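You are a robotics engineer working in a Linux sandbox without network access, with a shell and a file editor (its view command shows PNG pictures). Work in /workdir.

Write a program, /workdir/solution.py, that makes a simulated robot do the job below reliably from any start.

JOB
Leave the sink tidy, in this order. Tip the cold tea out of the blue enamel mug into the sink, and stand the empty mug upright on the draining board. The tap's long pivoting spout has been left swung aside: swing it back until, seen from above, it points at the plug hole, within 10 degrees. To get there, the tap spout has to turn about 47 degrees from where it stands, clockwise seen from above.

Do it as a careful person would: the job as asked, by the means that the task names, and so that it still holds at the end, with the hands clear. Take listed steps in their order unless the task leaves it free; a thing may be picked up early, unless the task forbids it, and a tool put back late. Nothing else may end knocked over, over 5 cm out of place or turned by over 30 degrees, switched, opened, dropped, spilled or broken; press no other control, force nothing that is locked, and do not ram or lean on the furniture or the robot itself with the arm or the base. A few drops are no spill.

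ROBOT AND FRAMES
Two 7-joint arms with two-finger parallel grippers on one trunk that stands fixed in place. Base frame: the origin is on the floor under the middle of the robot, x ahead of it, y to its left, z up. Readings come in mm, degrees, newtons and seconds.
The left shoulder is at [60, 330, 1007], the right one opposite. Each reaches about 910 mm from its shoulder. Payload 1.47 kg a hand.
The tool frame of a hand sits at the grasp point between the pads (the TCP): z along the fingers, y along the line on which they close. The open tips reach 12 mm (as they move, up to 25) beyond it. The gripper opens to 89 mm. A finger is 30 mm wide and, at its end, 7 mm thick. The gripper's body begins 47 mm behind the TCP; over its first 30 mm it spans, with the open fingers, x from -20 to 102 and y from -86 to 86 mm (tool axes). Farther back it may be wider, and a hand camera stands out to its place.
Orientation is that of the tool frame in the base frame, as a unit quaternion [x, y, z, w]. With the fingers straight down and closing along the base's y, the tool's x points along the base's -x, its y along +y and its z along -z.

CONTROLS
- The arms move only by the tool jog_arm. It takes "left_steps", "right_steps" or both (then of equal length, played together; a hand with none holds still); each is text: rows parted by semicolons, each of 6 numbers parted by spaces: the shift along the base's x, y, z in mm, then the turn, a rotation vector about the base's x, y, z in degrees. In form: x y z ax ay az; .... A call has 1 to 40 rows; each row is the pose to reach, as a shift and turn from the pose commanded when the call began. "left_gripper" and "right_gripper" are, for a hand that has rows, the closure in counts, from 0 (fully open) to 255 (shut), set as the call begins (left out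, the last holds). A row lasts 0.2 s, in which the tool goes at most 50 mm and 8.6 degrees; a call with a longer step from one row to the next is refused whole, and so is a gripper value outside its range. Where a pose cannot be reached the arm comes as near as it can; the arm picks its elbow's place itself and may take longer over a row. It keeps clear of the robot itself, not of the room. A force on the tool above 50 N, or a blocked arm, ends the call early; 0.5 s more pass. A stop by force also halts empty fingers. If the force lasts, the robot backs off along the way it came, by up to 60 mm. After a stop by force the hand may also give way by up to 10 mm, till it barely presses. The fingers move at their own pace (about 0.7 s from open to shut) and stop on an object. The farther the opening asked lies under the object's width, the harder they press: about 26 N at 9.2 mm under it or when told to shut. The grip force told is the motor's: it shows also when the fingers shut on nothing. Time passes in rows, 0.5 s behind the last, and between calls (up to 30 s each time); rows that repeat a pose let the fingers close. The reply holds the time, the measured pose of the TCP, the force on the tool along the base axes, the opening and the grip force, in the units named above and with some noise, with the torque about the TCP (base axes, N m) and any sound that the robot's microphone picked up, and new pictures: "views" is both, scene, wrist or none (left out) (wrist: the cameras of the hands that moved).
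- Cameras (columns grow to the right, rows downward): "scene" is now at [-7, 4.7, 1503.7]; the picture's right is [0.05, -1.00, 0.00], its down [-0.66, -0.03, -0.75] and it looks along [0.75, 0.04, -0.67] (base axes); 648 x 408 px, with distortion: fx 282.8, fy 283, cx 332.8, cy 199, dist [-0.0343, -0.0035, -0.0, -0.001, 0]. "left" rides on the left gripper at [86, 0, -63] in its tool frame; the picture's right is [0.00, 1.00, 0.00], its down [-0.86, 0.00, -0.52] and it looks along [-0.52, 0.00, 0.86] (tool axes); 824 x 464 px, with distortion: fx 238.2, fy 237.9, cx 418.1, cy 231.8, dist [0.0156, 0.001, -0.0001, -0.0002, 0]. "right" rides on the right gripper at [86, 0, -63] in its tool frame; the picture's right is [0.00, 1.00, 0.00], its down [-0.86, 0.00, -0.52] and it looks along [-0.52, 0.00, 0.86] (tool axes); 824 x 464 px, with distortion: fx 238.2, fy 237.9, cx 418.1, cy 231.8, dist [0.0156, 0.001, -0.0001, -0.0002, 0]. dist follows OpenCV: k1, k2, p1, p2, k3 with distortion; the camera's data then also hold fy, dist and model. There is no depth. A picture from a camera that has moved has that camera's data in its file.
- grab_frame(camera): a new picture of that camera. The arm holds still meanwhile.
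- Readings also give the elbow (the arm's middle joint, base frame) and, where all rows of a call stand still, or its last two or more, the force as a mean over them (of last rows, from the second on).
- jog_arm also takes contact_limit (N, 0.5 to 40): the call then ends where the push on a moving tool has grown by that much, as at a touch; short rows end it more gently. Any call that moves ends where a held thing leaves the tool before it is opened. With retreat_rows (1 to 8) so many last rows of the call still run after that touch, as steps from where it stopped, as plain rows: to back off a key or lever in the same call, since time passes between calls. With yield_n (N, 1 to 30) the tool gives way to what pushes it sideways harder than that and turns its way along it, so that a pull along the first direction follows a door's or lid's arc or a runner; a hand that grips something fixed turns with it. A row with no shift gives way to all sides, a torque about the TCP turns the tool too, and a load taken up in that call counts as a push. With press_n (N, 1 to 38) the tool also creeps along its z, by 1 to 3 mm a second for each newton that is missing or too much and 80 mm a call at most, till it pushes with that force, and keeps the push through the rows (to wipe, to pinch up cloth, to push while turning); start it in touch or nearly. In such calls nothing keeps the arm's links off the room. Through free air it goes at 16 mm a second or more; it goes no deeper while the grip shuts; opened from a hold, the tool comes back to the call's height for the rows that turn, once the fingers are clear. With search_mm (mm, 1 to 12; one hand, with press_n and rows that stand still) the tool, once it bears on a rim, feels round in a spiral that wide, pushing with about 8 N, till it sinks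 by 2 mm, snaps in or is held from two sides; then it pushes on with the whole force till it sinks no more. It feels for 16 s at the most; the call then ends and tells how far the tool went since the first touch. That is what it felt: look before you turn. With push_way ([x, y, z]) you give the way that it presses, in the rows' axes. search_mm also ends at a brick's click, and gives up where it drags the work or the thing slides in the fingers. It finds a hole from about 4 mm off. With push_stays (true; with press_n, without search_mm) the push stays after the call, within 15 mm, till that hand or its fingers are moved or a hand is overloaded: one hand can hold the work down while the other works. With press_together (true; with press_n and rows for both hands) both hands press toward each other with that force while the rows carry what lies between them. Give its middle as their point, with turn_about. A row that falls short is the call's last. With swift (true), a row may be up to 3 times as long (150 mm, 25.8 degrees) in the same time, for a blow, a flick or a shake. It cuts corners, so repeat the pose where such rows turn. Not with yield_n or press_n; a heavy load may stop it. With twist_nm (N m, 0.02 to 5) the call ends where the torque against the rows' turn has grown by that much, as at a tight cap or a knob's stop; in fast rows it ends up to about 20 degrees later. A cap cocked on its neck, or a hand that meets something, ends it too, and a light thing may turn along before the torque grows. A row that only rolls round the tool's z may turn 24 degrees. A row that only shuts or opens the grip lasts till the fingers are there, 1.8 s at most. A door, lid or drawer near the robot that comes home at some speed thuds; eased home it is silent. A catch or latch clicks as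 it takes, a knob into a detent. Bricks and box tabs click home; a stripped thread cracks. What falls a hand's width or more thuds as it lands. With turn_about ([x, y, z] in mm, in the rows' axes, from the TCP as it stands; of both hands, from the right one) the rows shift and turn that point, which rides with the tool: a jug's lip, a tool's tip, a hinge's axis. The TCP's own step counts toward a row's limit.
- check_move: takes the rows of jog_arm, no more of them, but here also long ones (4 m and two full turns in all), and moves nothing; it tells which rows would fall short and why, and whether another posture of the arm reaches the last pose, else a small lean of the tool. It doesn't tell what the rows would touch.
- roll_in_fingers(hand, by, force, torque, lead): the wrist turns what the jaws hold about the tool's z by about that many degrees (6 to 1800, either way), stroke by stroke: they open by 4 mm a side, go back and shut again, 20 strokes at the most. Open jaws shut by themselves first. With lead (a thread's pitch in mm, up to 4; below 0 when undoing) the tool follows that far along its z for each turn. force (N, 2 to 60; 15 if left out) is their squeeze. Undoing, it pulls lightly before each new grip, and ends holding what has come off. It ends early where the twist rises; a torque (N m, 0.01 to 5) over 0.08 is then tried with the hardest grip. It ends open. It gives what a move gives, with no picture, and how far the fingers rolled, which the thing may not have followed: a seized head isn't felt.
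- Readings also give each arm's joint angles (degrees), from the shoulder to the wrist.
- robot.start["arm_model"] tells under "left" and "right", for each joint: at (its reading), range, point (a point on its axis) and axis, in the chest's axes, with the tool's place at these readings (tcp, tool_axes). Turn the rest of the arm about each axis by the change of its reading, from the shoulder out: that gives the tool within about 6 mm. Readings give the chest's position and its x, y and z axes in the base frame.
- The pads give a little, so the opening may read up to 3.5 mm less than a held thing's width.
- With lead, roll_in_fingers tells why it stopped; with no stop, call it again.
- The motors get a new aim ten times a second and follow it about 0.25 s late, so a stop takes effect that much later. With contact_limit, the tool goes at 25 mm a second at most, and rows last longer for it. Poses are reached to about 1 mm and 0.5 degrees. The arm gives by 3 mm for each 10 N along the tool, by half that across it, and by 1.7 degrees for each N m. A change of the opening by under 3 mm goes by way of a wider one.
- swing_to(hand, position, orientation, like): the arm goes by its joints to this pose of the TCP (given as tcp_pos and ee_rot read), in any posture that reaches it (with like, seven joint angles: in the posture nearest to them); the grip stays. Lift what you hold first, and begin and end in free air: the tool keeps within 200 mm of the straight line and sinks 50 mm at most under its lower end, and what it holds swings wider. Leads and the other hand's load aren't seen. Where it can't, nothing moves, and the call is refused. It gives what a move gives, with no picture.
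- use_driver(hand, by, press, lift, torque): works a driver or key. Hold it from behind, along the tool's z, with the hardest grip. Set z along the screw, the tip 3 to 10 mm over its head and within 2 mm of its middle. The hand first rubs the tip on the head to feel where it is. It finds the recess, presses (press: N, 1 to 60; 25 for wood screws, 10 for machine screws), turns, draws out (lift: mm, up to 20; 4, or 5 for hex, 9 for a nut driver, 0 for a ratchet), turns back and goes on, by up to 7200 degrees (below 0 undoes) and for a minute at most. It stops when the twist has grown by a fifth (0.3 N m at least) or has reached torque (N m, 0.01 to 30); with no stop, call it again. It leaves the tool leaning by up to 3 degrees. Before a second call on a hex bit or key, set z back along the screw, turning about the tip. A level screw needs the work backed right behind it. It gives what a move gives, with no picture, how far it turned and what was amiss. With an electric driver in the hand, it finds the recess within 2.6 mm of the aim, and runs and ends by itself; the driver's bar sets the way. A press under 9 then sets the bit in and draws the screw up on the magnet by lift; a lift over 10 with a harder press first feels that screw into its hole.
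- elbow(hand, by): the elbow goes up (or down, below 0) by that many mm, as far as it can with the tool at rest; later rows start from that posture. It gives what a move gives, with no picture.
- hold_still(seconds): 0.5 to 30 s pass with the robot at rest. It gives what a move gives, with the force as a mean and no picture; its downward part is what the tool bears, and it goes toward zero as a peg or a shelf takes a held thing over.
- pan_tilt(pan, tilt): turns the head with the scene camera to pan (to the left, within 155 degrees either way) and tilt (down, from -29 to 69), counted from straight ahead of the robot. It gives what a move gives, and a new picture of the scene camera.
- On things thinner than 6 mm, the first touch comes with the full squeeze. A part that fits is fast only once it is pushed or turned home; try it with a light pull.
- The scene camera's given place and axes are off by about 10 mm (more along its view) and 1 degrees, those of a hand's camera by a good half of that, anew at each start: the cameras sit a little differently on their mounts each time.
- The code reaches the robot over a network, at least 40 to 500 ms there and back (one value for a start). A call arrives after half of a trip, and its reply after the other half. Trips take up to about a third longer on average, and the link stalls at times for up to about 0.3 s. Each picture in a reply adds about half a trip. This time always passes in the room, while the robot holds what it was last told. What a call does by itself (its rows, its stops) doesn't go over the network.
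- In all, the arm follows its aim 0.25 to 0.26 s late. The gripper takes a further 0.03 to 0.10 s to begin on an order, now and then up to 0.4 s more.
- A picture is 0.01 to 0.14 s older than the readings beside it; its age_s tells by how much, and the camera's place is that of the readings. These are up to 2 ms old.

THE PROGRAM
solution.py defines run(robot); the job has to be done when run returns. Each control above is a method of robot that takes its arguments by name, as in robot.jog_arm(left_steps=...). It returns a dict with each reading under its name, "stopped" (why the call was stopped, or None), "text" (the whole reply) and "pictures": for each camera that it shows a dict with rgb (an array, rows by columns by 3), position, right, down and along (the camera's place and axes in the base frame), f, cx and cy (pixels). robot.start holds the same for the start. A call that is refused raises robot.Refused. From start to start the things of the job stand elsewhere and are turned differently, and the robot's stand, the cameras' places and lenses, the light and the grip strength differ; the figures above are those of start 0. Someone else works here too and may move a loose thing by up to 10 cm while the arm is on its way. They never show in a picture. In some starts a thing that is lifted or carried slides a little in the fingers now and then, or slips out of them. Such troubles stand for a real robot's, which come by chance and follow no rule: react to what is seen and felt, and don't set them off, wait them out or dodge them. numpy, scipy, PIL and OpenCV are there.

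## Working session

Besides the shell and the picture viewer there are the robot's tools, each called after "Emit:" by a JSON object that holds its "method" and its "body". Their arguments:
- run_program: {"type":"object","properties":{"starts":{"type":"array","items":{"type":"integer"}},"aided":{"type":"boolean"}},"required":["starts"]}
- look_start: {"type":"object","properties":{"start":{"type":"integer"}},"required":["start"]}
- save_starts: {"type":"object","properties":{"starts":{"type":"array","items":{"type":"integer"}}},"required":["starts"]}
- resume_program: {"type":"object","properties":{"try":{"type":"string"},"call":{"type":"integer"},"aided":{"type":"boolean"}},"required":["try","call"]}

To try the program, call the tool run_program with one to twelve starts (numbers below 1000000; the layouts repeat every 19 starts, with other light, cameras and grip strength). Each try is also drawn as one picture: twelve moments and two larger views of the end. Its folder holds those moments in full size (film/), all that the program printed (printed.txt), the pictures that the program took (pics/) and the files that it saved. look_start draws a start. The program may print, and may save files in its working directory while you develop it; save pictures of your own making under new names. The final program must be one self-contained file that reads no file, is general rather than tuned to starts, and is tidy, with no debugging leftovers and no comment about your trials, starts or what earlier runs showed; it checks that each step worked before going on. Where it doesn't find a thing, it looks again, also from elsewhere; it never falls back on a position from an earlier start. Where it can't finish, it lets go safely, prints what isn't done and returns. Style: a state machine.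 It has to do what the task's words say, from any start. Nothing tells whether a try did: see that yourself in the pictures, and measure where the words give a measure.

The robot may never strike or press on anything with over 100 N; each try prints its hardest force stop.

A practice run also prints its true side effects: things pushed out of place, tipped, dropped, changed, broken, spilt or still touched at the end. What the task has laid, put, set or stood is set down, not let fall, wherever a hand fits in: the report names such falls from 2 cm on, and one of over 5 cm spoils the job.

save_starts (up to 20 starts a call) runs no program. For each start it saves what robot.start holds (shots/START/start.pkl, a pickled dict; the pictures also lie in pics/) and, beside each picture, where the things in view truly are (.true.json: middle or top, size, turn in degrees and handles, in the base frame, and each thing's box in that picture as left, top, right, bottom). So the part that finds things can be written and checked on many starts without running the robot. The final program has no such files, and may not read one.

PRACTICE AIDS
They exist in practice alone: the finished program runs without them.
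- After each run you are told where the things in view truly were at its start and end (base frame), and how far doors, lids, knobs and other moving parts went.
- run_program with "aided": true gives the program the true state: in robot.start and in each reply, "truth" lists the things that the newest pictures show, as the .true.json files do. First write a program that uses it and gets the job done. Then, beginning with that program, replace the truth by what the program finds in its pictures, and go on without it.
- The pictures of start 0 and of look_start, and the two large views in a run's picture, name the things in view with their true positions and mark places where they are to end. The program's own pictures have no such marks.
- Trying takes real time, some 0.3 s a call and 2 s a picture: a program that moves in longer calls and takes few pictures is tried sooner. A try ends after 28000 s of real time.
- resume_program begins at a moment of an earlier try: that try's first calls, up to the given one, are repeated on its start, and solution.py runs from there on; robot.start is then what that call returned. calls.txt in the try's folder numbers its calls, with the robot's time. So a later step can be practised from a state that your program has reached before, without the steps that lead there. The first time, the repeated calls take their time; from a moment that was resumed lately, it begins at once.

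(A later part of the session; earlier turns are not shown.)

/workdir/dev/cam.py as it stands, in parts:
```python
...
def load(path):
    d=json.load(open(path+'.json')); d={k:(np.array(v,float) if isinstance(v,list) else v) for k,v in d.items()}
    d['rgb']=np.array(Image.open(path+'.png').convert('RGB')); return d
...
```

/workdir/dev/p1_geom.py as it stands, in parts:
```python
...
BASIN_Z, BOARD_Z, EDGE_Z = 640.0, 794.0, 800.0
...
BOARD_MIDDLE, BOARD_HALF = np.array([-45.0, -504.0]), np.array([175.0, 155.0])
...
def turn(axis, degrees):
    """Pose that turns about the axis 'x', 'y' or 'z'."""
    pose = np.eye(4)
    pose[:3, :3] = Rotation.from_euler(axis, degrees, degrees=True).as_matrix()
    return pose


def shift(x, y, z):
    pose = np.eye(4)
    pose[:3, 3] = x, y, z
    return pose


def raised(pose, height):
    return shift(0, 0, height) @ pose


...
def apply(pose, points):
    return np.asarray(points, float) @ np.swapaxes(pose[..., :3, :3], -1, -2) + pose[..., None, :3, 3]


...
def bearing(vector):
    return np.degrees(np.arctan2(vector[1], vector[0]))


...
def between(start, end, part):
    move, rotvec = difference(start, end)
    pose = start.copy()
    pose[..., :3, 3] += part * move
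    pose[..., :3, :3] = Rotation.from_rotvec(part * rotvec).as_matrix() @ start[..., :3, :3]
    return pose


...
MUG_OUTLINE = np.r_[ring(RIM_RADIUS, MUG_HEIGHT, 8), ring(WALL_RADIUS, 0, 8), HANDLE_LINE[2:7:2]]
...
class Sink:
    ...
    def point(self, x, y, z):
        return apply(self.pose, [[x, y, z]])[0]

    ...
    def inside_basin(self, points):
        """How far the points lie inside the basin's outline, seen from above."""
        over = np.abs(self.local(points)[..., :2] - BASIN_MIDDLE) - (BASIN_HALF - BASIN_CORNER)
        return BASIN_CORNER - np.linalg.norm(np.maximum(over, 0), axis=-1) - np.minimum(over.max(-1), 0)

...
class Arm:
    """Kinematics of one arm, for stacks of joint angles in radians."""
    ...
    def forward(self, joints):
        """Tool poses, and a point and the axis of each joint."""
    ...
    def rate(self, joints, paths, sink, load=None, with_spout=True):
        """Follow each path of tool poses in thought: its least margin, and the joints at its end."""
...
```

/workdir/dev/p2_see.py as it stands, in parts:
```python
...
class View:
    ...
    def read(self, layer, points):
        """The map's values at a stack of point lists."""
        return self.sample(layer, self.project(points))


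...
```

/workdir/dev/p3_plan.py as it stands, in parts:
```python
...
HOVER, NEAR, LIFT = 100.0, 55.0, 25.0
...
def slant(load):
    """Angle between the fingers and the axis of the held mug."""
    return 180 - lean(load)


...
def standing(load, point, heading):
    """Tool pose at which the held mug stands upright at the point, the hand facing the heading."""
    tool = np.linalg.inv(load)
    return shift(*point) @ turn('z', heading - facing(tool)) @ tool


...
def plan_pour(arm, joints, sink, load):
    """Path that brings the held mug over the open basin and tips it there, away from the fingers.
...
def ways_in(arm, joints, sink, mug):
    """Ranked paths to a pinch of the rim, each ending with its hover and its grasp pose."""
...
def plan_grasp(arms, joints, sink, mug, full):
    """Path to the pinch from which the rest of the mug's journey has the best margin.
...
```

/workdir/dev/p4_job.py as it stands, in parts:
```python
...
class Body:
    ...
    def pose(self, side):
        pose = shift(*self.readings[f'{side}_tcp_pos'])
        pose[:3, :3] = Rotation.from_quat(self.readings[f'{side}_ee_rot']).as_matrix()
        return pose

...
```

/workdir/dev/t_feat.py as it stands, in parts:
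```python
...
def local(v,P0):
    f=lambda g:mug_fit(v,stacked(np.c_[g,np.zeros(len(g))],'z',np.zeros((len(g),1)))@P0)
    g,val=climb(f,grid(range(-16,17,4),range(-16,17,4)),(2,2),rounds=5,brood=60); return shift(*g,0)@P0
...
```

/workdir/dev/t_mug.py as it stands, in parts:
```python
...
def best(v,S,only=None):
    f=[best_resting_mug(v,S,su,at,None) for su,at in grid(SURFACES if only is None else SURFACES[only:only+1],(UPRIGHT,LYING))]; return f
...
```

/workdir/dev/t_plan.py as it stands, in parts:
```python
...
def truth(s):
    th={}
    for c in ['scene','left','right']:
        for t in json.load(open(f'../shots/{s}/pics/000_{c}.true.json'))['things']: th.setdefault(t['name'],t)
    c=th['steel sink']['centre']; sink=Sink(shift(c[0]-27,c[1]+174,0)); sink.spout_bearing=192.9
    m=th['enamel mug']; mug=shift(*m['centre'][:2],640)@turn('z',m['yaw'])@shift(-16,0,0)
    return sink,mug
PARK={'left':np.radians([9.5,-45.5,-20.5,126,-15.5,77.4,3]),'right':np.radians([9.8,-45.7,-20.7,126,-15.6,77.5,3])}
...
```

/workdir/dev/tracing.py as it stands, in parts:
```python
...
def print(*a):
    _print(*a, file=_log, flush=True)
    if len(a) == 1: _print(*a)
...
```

```bash
cd /workdir/dev; cat t_plan.py; cat tracing.py; cat drop.py; cat data.py; cat t_see.py; cat base.py; ls ../runs ../runs/012_start102 ../shots | head -120
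```

```text
import sys,json,pickle,time
exec(open('p1_geom.py').read()); exec(open('p3_plan.py').read())
np.set_printoptions(precision=0,suppress=True,linewidth=200)
def truth(s):
    th={}
    for c in ['scene','left','right']:
        for t in json.load(open(f'../shots/{s}/pics/000_{c}.true.json'))['things']: th.setdefault(t['name'],t)
    c=th['steel sink']['centre']; sink=Sink(shift(c[0]-27,c[1]+174,0)); sink.spout_bearing=192.9
    m=th['enamel mug']; mug=shift(*m['centre'][:2],640)@turn('z',m['yaw'])@shift(-16,0,0)
    return sink,mug
PARK={'left':np.radians([9.5,-45.5,-20.5,126,-15.5,77.4,3]),'right':np.radians([9.8,-45.7,-20.7,126,-15.6,77.5,3])}
def whole(arms,sink,mug,tag,full=True):
    t0=time.time(); g=plan_grasp(arms,PARK,sink,mug,full); t1=time.time()
    if g is None: print(tag,'NO GRASP',sink.local(mug[:3,3]),round(bearing(mug[:3,0]))); return False
    arm=arms[g.side]; load=np.linalg.inv(g.path[-1])@mug
    q=arm.rate(g.joints,[[raised(g.path[-1],25)]],sink)[1][0]
    out=f'{tag} {g.side} mug {sink.local(mug[:3,3])[:2]} tilt {slant(load):.0f} head {facing(g.path[-1]):.0f} m {g.margin:.0f} q {np.degrees(g.joints)}'
    if slant(load)>31 or lean(mug)>30:
        c=plan_carry(arm,q,sink,load,False); print(out,'RESTAND',c and round(c.margin),'t %.1f'%(t1-t0)); return True
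    p=plan_pour(arm,q,sink,load)
    if p is None: print(out,'NO POUR'); return True
    out+=f' pour {p.margin:.0f}/{arm.rate(q,[p.path],sink,load)[0][0]:.0f} tcp {p.path[-1][:3,3]}'
    m3,q=arm.rate(p.joints,[p.path[:0:-1]],sink,load)
    c=plan_carry(arm,q[0],sink,load,True)
    if c is None: print(out,'NO PLACE'); return True
    m4,q=arm.rate(q[0],[c.path],sink,load)
    print(out,'back',m3,'place %.0f'%c.margin,m4,sink.local((c.path[-1]@load)[:3,3])[:2]-BOARD_MIDDLE,'t %.1f'%(t1-t0)); return True
if __name__=='__main__':
  for s in range(19):
    st=pickle.load(open(f'../shots/{s}/start.pkl','rb')); arms={h:Arm(st,h) for h in PARK}
    sink,mug=truth(s); whole(arms,sink,mug,s)


# ---- development tracing (not part of the final program)
import pickle, time
np.set_printoptions(precision=1, suppress=True, linewidth=200)
_shots = []
_print = print; _log = open('trace.txt', 'w')
def print(*a):
    _print(*a, file=_log, flush=True)
    if len(a) == 1: _print(*a)
def _wrap_state(name):
    inner = getattr(Job, name)
    def outer(self):
        global _job, _state
        _job, _state = self, name
        print('%6.1f' % self.body.readings['t'], '==', name.upper())
        return inner(self)
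    setattr(Job, name, outer)
for _s in State:
    if _s is not State.END: _wrap_state(_s.name.lower())
_look = Body.look
def look(self, side):
    r = self.robot.grab_frame(camera=side); p = dict(r['pictures'][side]); v = View(p, self.mount_errors[side])
    q = dict(p); q['rgb'] = cv2.imencode('.png', np.ascontiguousarray(p['rgb']))[1]
    _shots.append(dict(tag=_state, camera=side, pic=q, truth=r.get('truth', []), tool=self.pose(side), width=self.opening(side), err=self.mount_errors[side],
                       sink=None if _job.sink is None else _job.sink.pose, mug=_job.mug, load=_job.load, t=self.readings['t']))
    m = [t for t in r.get('truth', []) if t['name'] == 'enamel mug']
    if m: print('       truth', m[0]['centre'], m[0]['yaw'], m[0]['tilt'])
    return v
Body.look = look
_climb = climb; _vals = []
def climb(*a, **k):
    r = _climb(*a, **k); _vals.append(round(float(r[1]), 2)); return r
def _traced(name, show):
    inner = globals()[name]
    def outer(*a):
        del _vals[:]; t = time.process_time(); r = inner(*a)
        print('      ', name, '#%d' % (len(_shots) - 1), None if r is None else show(r, *a), _vals or '', 'cpu %.1f' % (time.process_time() - t)); return r
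    globals()[name] = outer
_traced('find_mount_error', lambda r, *a: r)
_traced('find_sink', lambda r, *a: '%s %.1f' % (r.pose[:2, 3], r.yaw))
_traced('find_spout', lambda r, v, s: '%.1f off %.1f' % (r, wrap(r - s.plug_bearing())))
_traced('find_mug', lambda r, v, s, l: '%s local %s handle %.0f lean %.0f axis %.0f' % (apply(r, [[16, 0, 40]])[0], s.local(r[:3, 3]), bearing(r[:3, 0]), lean(r), bearing(r[:3, 2])))
_traced('find_held_mug', lambda r, v, t, l: '%s lean %.0f depth %.0f slant %.0f moved %.0f w %.1f' % (apply(t @ r, [[16, 0, 40]])[0], lean(t @ r), pinch_depth(r), slant(r), displacement(l, r), _job.body.opening(_job.side)))
_traced('shows_tea', lambda r, v, m: '%s %.2f' % (r, v.read(v.tea, apply(m[None], np.concatenate([MUG_DISC + (0, 0, h) for h in (5, 15, 25)]))).mean()))
_traced('plan_grasp', lambda r, arms, j, s, m, f: '%s margin %.0f slant %.0f facing %.0f' % (r.side, r.margin, slant(np.linalg.inv(r.path[-1]) @ m), facing(r.path[-1])))
_traced('plan_swing', lambda r, *a: '%s margin %.0f' % (r.side, r.margin))
_move = Body.move
def move(self, side, path, pace, closure=None, touch=None):
    r = _move(self, side, path, pace, closure, touch)
    if touch: print('       touch', r, self.pose(side)[:3, 3], 'left', difference(self.pose(side), path[-1])[0], self.readings[side + '_contact_force'])
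    return r
Body.move = move
_run = run
def run(robot):
    try: _run(robot)
    finally: pickle.dump(_shots, open('shots.pkl', 'wb'))


# ---- development only: let the mug go once while tipping, to practise the recovery
_move2 = Body.move; _dropped = []
def move(self, side, path, pace, closure=None, touch=None):
    if _state == 'pour' and len(path) == 8 and not _dropped:
        k = (3, 4, 5, 6, 8)[int(abs(self.robot.start['left_tcp_pos'][0]) * 10) % 5]; _dropped.append(k)
        _move2(self, side, path[:k], pace); print('       DROP at', k * 115 / 8); self.grip(side, 120); self.grip(side, 255)
        raise Mishap('injected drop')
    return _move2(self, side, path, pace, closure, touch)
Body.move = move
MOST_VISITS = 4
import pickle,glob,cv2,numpy as np
def shots(run):
    out=pickle.load(open(f'/workdir/runs/{run}/shots.pkl','rb'))
    for s in out:
        s['pic']['rgb']=cv2.imdecode(s['pic']['rgb'],1); s['truth']={t['name']:t for t in s['truth']}; s['run']=run
    return out
RUNS=sorted(p.split('/')[-2] for p in glob.glob('/workdir/runs/00[89]*/shots.pkl'))
def pick(ss,tag,cam=None): return [s for s in ss if s['tag']==tag and (cam is None or s['camera']==cam)]
import sys,time
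from data import *
exec(open('p1_geom.py').read()); exec(open('p2_see.py').read()); exec(open('p3_plan.py').read())
np.set_printoptions(precision=1,suppress=True,linewidth=200)
def tsink(ss):
    c=[s['truth']['steel sink']['centre'] for s in ss if 'steel sink' in s['truth']][0]; return Sink(shift(c[0]-27,c[1]+174,0))
def tmug(s):
    m=s['truth']['enamel mug']; return shift(*m['centre'][:2],m['centre'][2]-40)@turn('z',m['yaw'])@shift(-16,0,0)
def draw(v,pose,img=None):
    img=v.picture['rgb'].copy() if img is None else img
    for pts,c,col in ((ring(43,80,48),True,(255,255,0)),(ring(38,0,48),True,(0,255,0)),(HANDLE_LINE,False,(255,0,255))):
        cv2.polylines(img,[np.int32(v.project(apply(pose,pts))*8)],c,col,1,cv2.LINE_AA,3)
    return img
import os
CAL=pickle.load(open('cal.pkl','rb')) if os.path.exists('cal.pkl') else {}
def V(s): return View(s['pic'],s['err'] if 'err' in s else CAL[s['run'],s['camera']])
if __name__=='__main__':
  for r in RUNS:
    ss=shots(r); S=tsink(ss); o=r
    t=time.time(); v=View(pick(ss,'survey','scene')[0]['pic']); s=find_sink(v)
    if s is None: o+=' NONE'; s=S
    o+=f' scene {s.pose[:2,3]-S.pose[:2,3]} {s.yaw:.1f} {np.ravel(sink_parts(v,s.pose[None]))*10} t{time.time()-t:.1f}'
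    for tag in ('spoutview','spoutview2'):
        sh=pick(ss,tag)[0]; v=V(sh); s2=find_sink(v,s)
        if s2 is None: o+=' NONE'; continue
        b=find_spout(v,s2); tb=152.9+sh['truth']['tap spout']['now']
        o+=f' | {s2.point(*PIVOT,0)[:2]-S.point(*PIVOT,0)[:2]} {s2.yaw:.1f} {np.ravel(sink_parts(v,s2.pose[None]))[:2]*10} sp {b and round(b-tb,1)}'
    print(o)
import numpy as np, pickle, time
from scipy.spatial.transform import Rotation as Rot

def pose(r,h): return np.array(r[h+'_tcp_pos'],float), Rot.from_quat(r[h+'_ee_rot']).as_matrix()
DOWN=np.diag([-1.,1,-1])
def ori(yaw=0,pitch=0,roll=0):
    return (Rot.from_euler('z',yaw,degrees=True)*Rot.from_euler('y',-pitch,degrees=True)).as_matrix()@DOWN@Rot.from_euler('z',roll,degrees=True).as_matrix()
def rows(p0,R0,p1,R1,v=40,w=8):
    rv=Rot.from_matrix(R1@R0.T).as_rotvec(degrees=True); d=np.array(p1)-p0
    n=max(1,int(np.ceil(max(np.linalg.norm(d)/v,np.linalg.norm(rv)/w))))
    return '; '.join(' '.join('%.2f'%x for x in np.r_[d,rv]*k/n) for k in list(range(1,n+1))+[n])
class B:
    def __init__(s,robot): s.robot=robot; s.r=robot.start
    def go(s,h,p,R,v=40,w=8,grip=None,**k):
        p0,R0=pose(s.r,h)
        a={h+'_steps':rows(p0,R0,p,R,v,w)}
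        if grip is not None: a[h+'_gripper']=grip
        s.r=s.robot.jog_arm(**a,**k)
        print(h,'go',np.round(p),'->',s.r[h+'_tcp_pos'],s.r[h+'_joint angles'],s.r['stopped'],s.r[h+'_contact_force'],s.r[h+'_ft_torque'],s.r[h+'_gripper_width'])
        return s.r
../runs:
002_start0
003_start0
004_start0
005_start0
006_start1
006_start3
006_start5
006_start6
006_start7
006_start8
007_start3
007_start5
008_start10
008_start11
008_start12
008_start2
008_start4
008_start9
009_start13
009_start14
009_start15
009_start16
009_start17
009_start18
009_start19
009_start20
009_start22
009_start24
010_start0
010_start11
010_start16
011_start0
011_start1
011_start2
011_start3
011_start4
011_start5
012_start100
012_start101
012_start102
012_start103
012_start104
012_start105
012_start106
012_start107
012_start108
012_start109

../runs/012_start102:
calls.txt
film
film.png
pics
printed.txt
shots.pkl
solution.py
trace.txt

../shots:
0
1
10
11
12
13
14
15
16
17
18
2
3
4
5
6
7
8
9
```

```bash
cd /workdir/dev; export OMP_NUM_THREADS=1; sed -i 's/^PARK=.*/PARK={h:np.radians([25,-59,-36,134,-13,62,-29]) for h in ("left","right")}/' t_plan.py; time python t_plan.py; cat ../runs/012_start102/trace.txt
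```

```text
0 left mug [ 133. -172.] tilt 30 head -18 m 15 q [ 18.  64.   2.  76. -14.  10.  14.] pour 32/31 tcp [636. 244. 866.] back [36.] place 29 [29.] [ 0. 35.] t 2.4
1 left mug [  42. -151.] tilt 20 head -14 m 33 q [ 25.  48.  -6. 103.  12.  10.  -4.] pour 38/38 tcp [637. 295. 866.] back [39.] place 29 [29.] [ 0. 35.] t 2.7
2 right mug [-153.   50.] tilt 10 head 48 m 11 q [52. 61.  1. 71. -2. 38.  5.] pour 22/22 tcp [535. 181. 950.] back [22.] place 25 [25.] [0. 0.] t 4.0
3 right mug [ -23. -203.] tilt 20 head 39 m 36 q [ 41.  41.  -1. 117.  17.   2. -16.] pour 31/31 tcp [505. 265. 910.] back [31.] place 29 [29.] [0. 0.] t 2.2
4 left mug [-74.  -7.] tilt 20 head -20 m 33 q [ 14.  31.  11. 139.  34. -12. -32.] pour 38/38 tcp [597. 192. 854.] back [37.] place 29 [29.] [-35.  70.] t 2.5
5 right mug [ -31. -208.] tilt 20 head 31 m 36 q [ 36.  42.  -3. 115.  20.   3. -17.] pour 36/36 tcp [554. 214. 910.] back [36.] place 29 [29.] [0. 0.] t 2.5
6 right mug [  23. -171.] tilt 20 head 28 m 35 q [31. 50. -0. 98. -4. 12.  7.] pour 41/41 tcp [570. 118. 946.] back [41.] place 29 [29.] [0. 0.] t 2.7
7 left mug [84. 85.] tilt 20 head -6 m 36 q [ 27.  59. -24.  85.  44.  24. -27.] pour 30/30 tcp [621. 187. 866.] back [30.] place 29 [29.] [-70.  70.] t 3.1
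8 right mug [ 46. -96.] tilt 20 head 35 m 30 q [33. 68. -0. 63.  2. 29. -3.] pour 41/41 tcp [619. 118. 946.] back [41.] place 29 [29.] [0. 0.] t 2.9
9 left mug [  -7. -153.] tilt 20 head -31 m 34 q [ 41.  46.  -9. 107.  30.   8. -24.] pour 32/32 tcp [571. 186. 866.] back [32.] place 29 [29.] [ 0. 70.] t 2.7
10 left mug [-116. -182.] tilt 20 head -45 m 32 q [ 42.  43. -11. 110.  55.  13. -62.] pour 29/29 tcp [685. 242. 906.] back [29.] place 29 [29.] [-70.  70.] t 2.4
11 left mug [138. -70.] tilt 30 head -18 m 32 q [ 16.  57.   1.  91.  12.   3. -14.] pour 28/28 tcp [570. 238. 866.] back [28.] place 29 [29.] [0. 0.] t 2.4
12 left mug [ -86. -135.] tilt 20 head -31 m 36 q [ 27.  36.   0. 124.  63.   1. -66.] pour 33/33 tcp [568. 316. 906.] back [33.] place 29 [29.] [ 0. 35.] t 4.1
13 left mug [ -13. -238.] tilt 30 head -36 m 28 q [ 52.  59. -31.  90.  86.  23. -73.] pour 33/33 tcp [622. 326. 906.] back [30.] place 29 [23.] [ 0. 35.] t 2.5
14 left mug [127. -87.] tilt 30 head 11 m 36 q [ 10.  65.   7.  70. -48.  24.  63.] pour 38/34 tcp [686. 244. 866.] back [42.] place 29 [29.] [-70.  35.] t 2.3
15 left mug [149. -25.] tilt 20 head -49 m 31 q [ 41.  58. -34.  90.  70.  38. -81.] pour 34/32 tcp [521. 186. 866.] back [34.] place 29 [29.] [ 0. 35.] t 2.0
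16 left mug [ 17. -91.] tilt 20 head -23 m 32 q [ 34.  47.  -5. 104.   6.   9.   3.] pour 31/31 tcp [572. 134. 866.] back [31.] place 29 [29.] [-70.  70.] t 3.0
17 left mug [34. 60.] tilt 20 head -5 m 36 q [ 22.  43.  -9. 113.  25.   5. -13.] pour 32/32 tcp [571. 186. 866.] back [32.] place 29 [29.] [ 0. 70.] t 3.9
18 left mug [63. 36.] tilt 20 head -19 m 36 q [ 31.  48. -13. 102.  39.  13. -32.] pour 31/31 tcp [572. 134. 866.] back [31.] place 29 [29.] [-70.  70.] t 2.8
   0.0 == SURVEY
       find_mount_error #1 [-3.1 -3.7  4.4] [0.69] cpu 0.4
       find_mount_error #3 [-1.8  2.6  3.8] [0.81] cpu 0.4
       find_sink #3 [667.8 196.6] -0.3 [1.74] cpu 0.2
       find_sink #4 [669.6 198.3] 0.5 [1.2] cpu 0.1
       find_spout #4 194.0 off 47.1  cpu 0.0
  15.9 == FIND_MUG
       find_mug #5 [766.1 301.4 680. ] local [ 90.8  87.6 640. ] handle 66 lean 0 axis 0 [0.88, 0.25, 0.12, 0.21] cpu 1.8
  19.3 == REACH
       plan_grasp #5 left margin 32 slant 20 facing -9  cpu 3.0
       find_mug #6 [762.4 301.3 680. ] local [ 88.1  87.1 640. ] handle 70 lean 0 axis 0 [1.06, 0.17, -0.13, 0.09] cpu 1.7
       find_mug #7 [761.1 299.3 680. ] local [ 87.3  85.  640. ] handle 72 lean 0 axis 0 [1.17, 0.34, -0.22, 0.01] cpu 1.7
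       find_mug #8 [761.1 298.7 680. ] local [ 87.   84.5 640. ] handle 71 lean 0 axis 0 [1.04, 0.54, -0.22, 0.0] cpu 1.8
  42.2 == PICK_UP
       touch False [750.  248.1 698.6] left [ 0.1 -0.   1.4] [0.8, 0.5, -1.0]
       find_held_mug #9 [763.4 298.4 680.1] lean 1 depth 21 slant 21 moved 3 w 47.3 [0.82] cpu 0.3
  51.0 == CHECK_HOLD
       find_held_mug #10 [766.1 295.5 686.8] lean 4 depth 4 slant 21 moved 25 w 9.1 [0.84] cpu 0.3
The mug needs a new grip.
  51.0 == STAND_IN_BASIN
       find_held_mug #11 [673.1 321.8 714.5] lean 1 depth 5 slant 21 moved 4 w 9.1 [0.88] cpu 0.3
       touch True [663.2 272.3 715.8] left [  0.8  -0.1 -26. ] [0.3, 0.1, -1.5]
  65.4 == FIND_MUG
       find_mug #12 [676.1 326.6 680. ] local [  2.5 113.  640. ] handle 72 lean 0 axis 0 [0.9, 0.11, 0.13, 0.21] cpu 1.6
  75.4 == REACH
       plan_grasp #12 left margin 36 slant 20 facing -3  cpu 2.8
       find_mug #13 [673.9 325.9 680. ] local [  0.1 112.5 640. ] handle 71 lean 0 axis 0 [1.04, 0.12, -0.11, 0.09] cpu 1.5
       find_mug #14 [673.1 324.2 680. ] local [ -0.5 110.8 640. ] handle 71 lean 0 axis 0 [1.15, 0.34, -0.22, 0.0] cpu 1.6
       find_mug #15 [674.1 323.  680. ] local [ -0.2 109.8 640. ] handle 69 lean 0 axis 0 [1.05, 0.49, -0.23, 0.0] cpu 1.7
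  99.2 == PICK_UP
       touch False [666.3 273.1 699.3] left [-0.1 -1.   0.7] [0.5, 0.4, -0.5]
       find_held_mug #16 [674.4 323.1 680.7] lean 0 depth 21 slant 20 moved 4 w 47.3 [0.78] cpu 0.2
 107.2 == CHECK_HOLD
       find_held_mug #17 [675.6 320.6 705.6] lean 4 depth 20 slant 24 moved 6 w 9.6 [0.86] cpu 0.3
 107.2 == POUR
       find_held_mug #18 [590.  153.1 750.8] lean 6 depth 20 slant 18 moved 9 w 8.8 [0.82] cpu 0.3
 128.0 == CHECK_HOLD
       find_held_mug #19 [590.9 156.2 749.9] lean 10 depth 21 slant 14 moved 6 w 8.2 [0.81] cpu 0.3
       shows_tea #19 False 0.00  cpu 0.0
 128.0 == STAND_ON_BOARD
       find_held_mug #20 [ 575.3 -238.2  875.9] lean 2 depth 20 slant 15 moved 4 w 8.2 [0.77] cpu 0.3
       touch True [ 523.  -241.5  853.3] left [  0.2  -1.  -24.6] [0.7, -0.7, 0.7]
 145.9 == FIND_MUG
       find_mug #21 [ 578.7 -233.8  834. ] local [-110.7 -428.6  794. ] handle -9 lean 0 axis 0 [0.41, 0.2, 1.16, 0.39] cpu 1.6
 156.1 == CHECK_SPOUT
       find_sink #22 [669.5 196. ] 0.9 [1.22] cpu 0.1
       find_spout #22 194.0 off 46.7  cpu 0.0
 160.0 == SWING_SPOUT
       plan_swing #22 left margin 35  cpu 0.2
       touch False [759.7  29.9 964.2] left [-1.5  1.   2.5] [-0.1, -0.9, -0.2]
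       touch False [774.4 127.4 967. ] left [-0.1  1.3 -0.2] [-0.3, 0.6, -0.5]
 184.2 == CHECK_SPOUT
       find_sink #23 [669.9 196.5] 0.8 [1.2] cpu 0.1
       find_spout #23 147.3 off 0.0  cpu 0.0
 186.3 == FIND_MUG
       find_mug #24 [ 579.  -232.9  834. ] local [-112.6 -425.7  794. ] handle -8 lean 0 axis 0 [0.36, 0.18, 1.1, 0.44] cpu 1.6
 188.7 == RETIRE
The sink is tidy.
real	1m18.686s
user	1m17.529s
sys	0m0.792s
```

View /workdir/runs/012_start105/film.png

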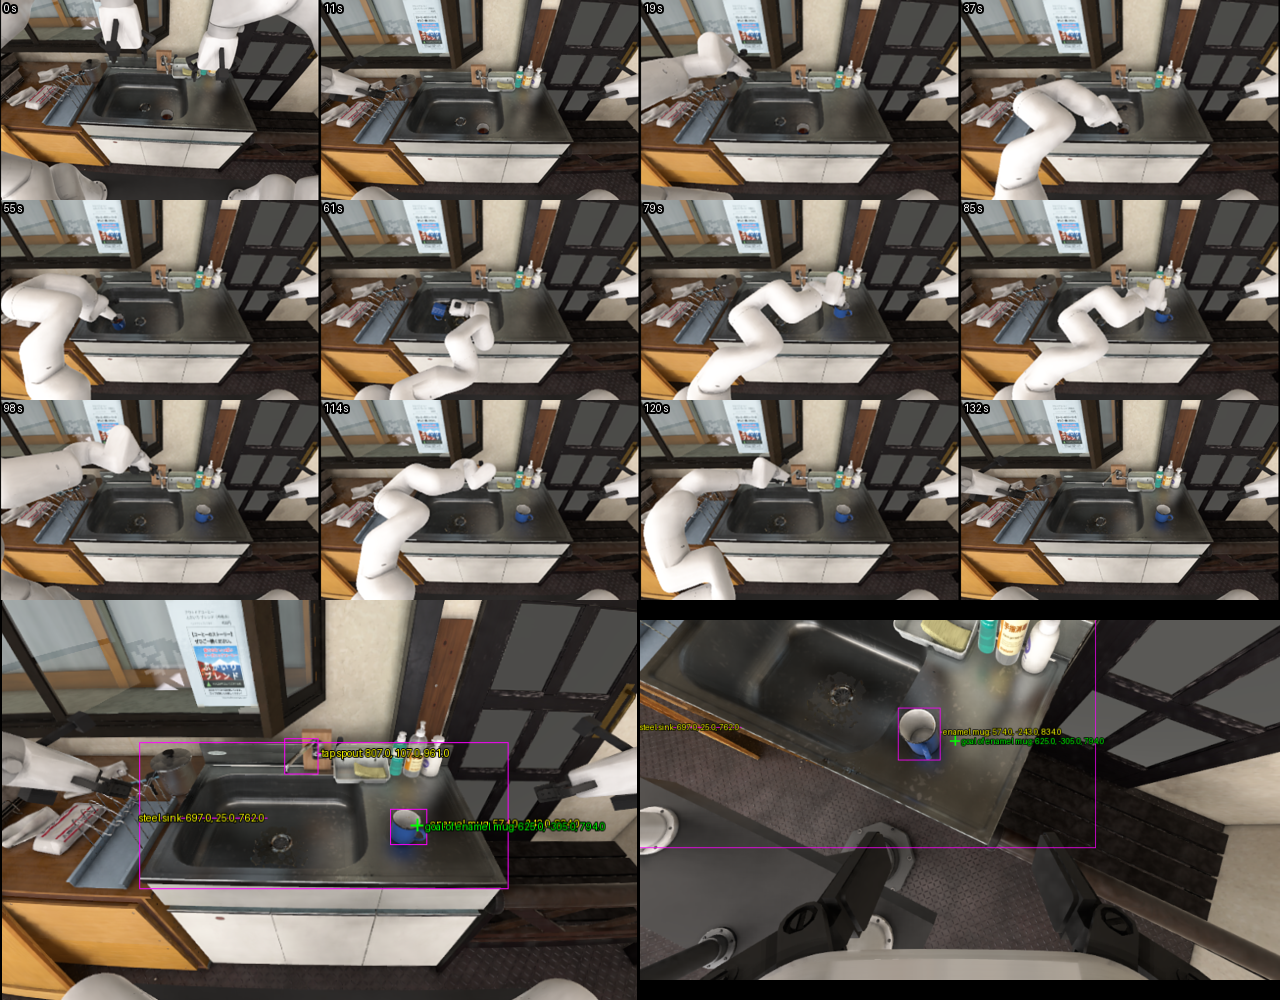

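```bash
cd /workdir/dev; export OMP_NUM_THREADS=1; cat > t_spot.py <<'EOF'
exec(open('t_plan.py').read().split("if __name__")[0])
for s in (4,7,9,10,14,16,17,18):
    st=pickle.load(open(f'../shots/{s}/start.pkl','rb')); arms={h:Arm(st,h) for h in PARK}
    sink,mug=truth(s)
    g=plan_grasp(arms,PARK,sink,mug,True); arm=arms[g.side]; load=np.linalg.inv(g.path[-1])@mug
    q=arm.rate(g.joints,[[raised(g.path[-1],25)]],sink)[1][0]
    p=plan_pour(arm,q,sink,load); q=arm.rate(p.joints,[p.path[:0:-1]],sink,load)[1][0]
    out=[]
    for off in ((0,0),(-20,20),(0,35),(-35,35),(0,70),(-35,70),(-70,70)):
        pt=sink.point(*(BOARD_MIDDLE+off),BOARD_Z); best=[]
        for veer in (-30,-15,0,15,30):
            stand=standing(load,pt,bearing(pt-arm.shoulder)+veer)
            here=arm.forward(q[None])[0][0]
            start=raised(here,max(EDGE_Z+35-apply(here@load,MUG_OUTLINE)[:,2].min(),0)); end=raised(stand,EDGE_Z+35-pt[2])
            m,e=arm.rate(q,[[start,between(start,end,.5),end,raised(stand,LIFT)]],sink,load)
            m2=arm.rate(e,[[stand,stand@shift(0,0,-HOVER)]],sink)[0]
            best.append(min(m[0],m2[0]))
        out.append(round(max(best)))
    rights=ways_in(arms['right'],PARK['right'],sink,mug)
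    print(s,g.side,sink.pose[:2,3],out,'right options',len(rights),[round(o[1].margin) for o in rights[:5]])
print(st['arm_model']['left'])
EOF
python t_spot.py
```

```text
4 left [570. 149.] [-88, -4, -4, 3, -6, 5, 18] right options 234 [36, 36, 36, 36, 36]
7 left [670. 199.] [-87, -161, -54, -5, -4, 19, 29] right options 0 []
9 left [620. 199.] [-41, 6, 4, 26, 29, 29, 29] right options 188 [36, 36, 36, 36, 36]
10 left [670. 199.] [-104, -52, -63, -5, -4, 11, 25] right options 79 [30, 30, 35, 32, 35]
14 left [670. 199.] [-80, 6, 2, 11, 8, 15, 27] right options 0 []
16 left [620. 149.] [-94, -27, -108, -9, -6, 16, 29] right options 149 [34, 34, 35, 35, 35]
17 left [620. 199.] [-40, 6, 5, 26, 29, 29, 29] right options 5 [12, 8, 7, 6, 6]
18 left [620. 149.] [-80, -120, -126, -9, -6, 14, 29] right options 58 [31, 29, 29, 29, 30]
{'at': [44.65, -21.96, -10.95, 98.83, -4.18, 102.74, -146.46], 'range': [[-175.0, 175.0], [-116.0, 118.0], [-175.0, 175.0], [-3.0, 181.0], [-175.0, 175.0], [-95.0, 178.0], [-175.0, 175.0]], 'point': [[60.0, 330.0, 0.0], [60.0, 330.0, 0.0], [-18.0, 407.0, 271.7], [23.1, 380.5, 291.0], [290.4, 210.0, 441.9], [290.4, 210.0, 441.9], [353.7, 168.0, 344.9]], 'axis': [[0.0, 0.0, -1.0], [0.7028, 0.7114, 0.0], [0.2661, -0.2628, -0.9274], [0.5646, 0.8223, -0.0711], [-0.8129, 0.5391, -0.2205], [0.5527, 0.8334, 0.0], [0.0, 0.0, 1.0]], 'slides': [False, False, False, False, False, False, False], 'tcp': [353.7, 168.0, 195.1], 'tool_axes': [[-1.0, 0.0003, 0.0], [0.0003, 1.0, 0.0], [0.0, 0.0, -1.0]]}
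```

```bash
cd /workdir/dev; export OMP_NUM_THREADS=1; cat > t_cover.py <<'EOF'
exec(open('t_plan.py').read().split("if __name__")[0])
rng=np.random.default_rng(int(sys.argv[1])); bad=0;n=0
for s in range(19):
    st=pickle.load(open(f'../shots/{s}/start.pkl','rb')); arms={h:Arm(st,h) for h in PARK}
    sink,mug=truth(s)
    for k in range(3):
        while True:
            a=rng.uniform(0,2*np.pi); m=shift(100*np.cos(a),100*np.sin(a),0)@mug@turn('z',rng.uniform(-20,20))
            if (sink.inside_basin(apply(m,MUG_OUTLINE))-15).min()>0: break
        g=plan_grasp(arms,PARK,sink,m,True); n+=1
        if g is None: print(s,'NONE',sink.local(m[:3,3])[:2],round(bearing(m[:3,0])),sink.pose[:2,3]); bad+=1
        else:
            load=np.linalg.inv(g.path[-1])@m
            if slant(load)>31 or g.margin<12: print(s,g.side,sink.local(m[:3,3])[:2],round(bearing(m[:3,0])),'slant %.0f margin %.0f'%(slant(load),g.margin))
print(bad,n)
EOF
time python t_cover.py 0
```

```text
0 left [  54. -234.] -159 slant 20 margin 12
8 left [ 141. -128.] -87 slant 30 margin 9
14 left [ 163. -180.] -167 slant 60 margin 17
0 57
real	2m23.911s
user	2m22.997s
sys	0m0.869s
```

```bash
cd /workdir; cat shots/7/pics/000_scene.true.json | head -c 3000; echo; grep -rl goal shots | head -3; cat runs/012_start105/printed.txt; cat runs/012_start105/calls.txt | cut -c1-160 | head -70
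```

```text
{"time_s": 0.0, "things": [{"name": "enamel mug", "centre": [760.0, 299.0, 680.0], "size": [118.0, 86.0, 80.0], "yaw": 69.0, "tilt": 0, "foot_top_z": [640.0, 720.0], "handles": [[780.0, 352.0, 691.0]], "box": [225, 222, 255, 253]}, {"name": "steel sink", "centre": [697.0, 25.0, 762.0], "size": [1050.0, 582.0, 270.0], "yaw": -90.0, "tilt": 0, "foot_top_z": [627.0, 897.0], "box": [103, 153, 508, 315]}, {"name": "draining board", "top": [625.0, -305.0, 794.0], "size": [310.0, 350.0], "yaw": -90.0}, {"name": "tap spout", "centre": [795.0, 42.0, 961.0], "handles": [[771.0, 37.0, 966.0]], "moves": "turns", "axis": [0.0, 0.0, 1.0], "pivot": [878.0, 61.0, 908.0], "now": 40.0, "shut_open": [0.0, 40.0], "box": [298, 149, 313, 193]}]}
shots/13/start.pkl
The sink is tidy.
1 0.8 s jog_arm
2 1.0 s grab_frame
3 4.2 s swing_to
4 4.3 s grab_frame
5 5.7 s jog_arm
6 5.8 s grab_frame
7 9.1 s swing_to
8 9.2 s grab_frame
9 11.0 s pan_tilt
10 15.5 s jog_arm
11 15.6 s grab_frame
12 18.6 s jog_arm
13 18.7 s grab_frame
14 22.5 s swing_to
15 28.9 s jog_arm
16 29.0 s grab_frame
17 33.0 s jog_arm
18 33.1 s grab_frame
19 37.2 s jog_arm
20 37.4 s grab_frame
21 40.6 s jog_arm
22 44.8 s jog_arm
23 45.0 s grab_frame
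24 46.7 s jog_arm
25 48.4 s jog_arm
26 48.5 s grab_frame
27 54.6 s jog_arm
28 54.7 s grab_frame
29 61.0 s jog_arm
30 63.6 s hold_still
31 69.5 s jog_arm
32 69.6 s grab_frame
33 79.1 s jog_arm
34 80.2 s jog_arm
35 80.3 s grab_frame
36 82.4 s jog_arm
37 85.2 s jog_arm
38 86.4 s jog_arm
39 89.9 s jog_arm
40 92.0 s jog_arm
41 94.7 s swing_to
42 98.3 s jog_arm
43 98.5 s grab_frame
44 102.2 s jog_arm
45 102.3 s grab_frame
46 105.2 s swing_to
47 110.0 s jog_arm
48 114.0 s jog_arm
49 115.2 s jog_arm
50 120.3 s jog_arm
51 121.5 s jog_arm
52 124.2 s jog_arm
53 126.2 s jog_arm
54 126.4 s grab_frame
55 128.5 s jog_arm
56 128.6 s grab_frame
57 132.4 s swing_to
```

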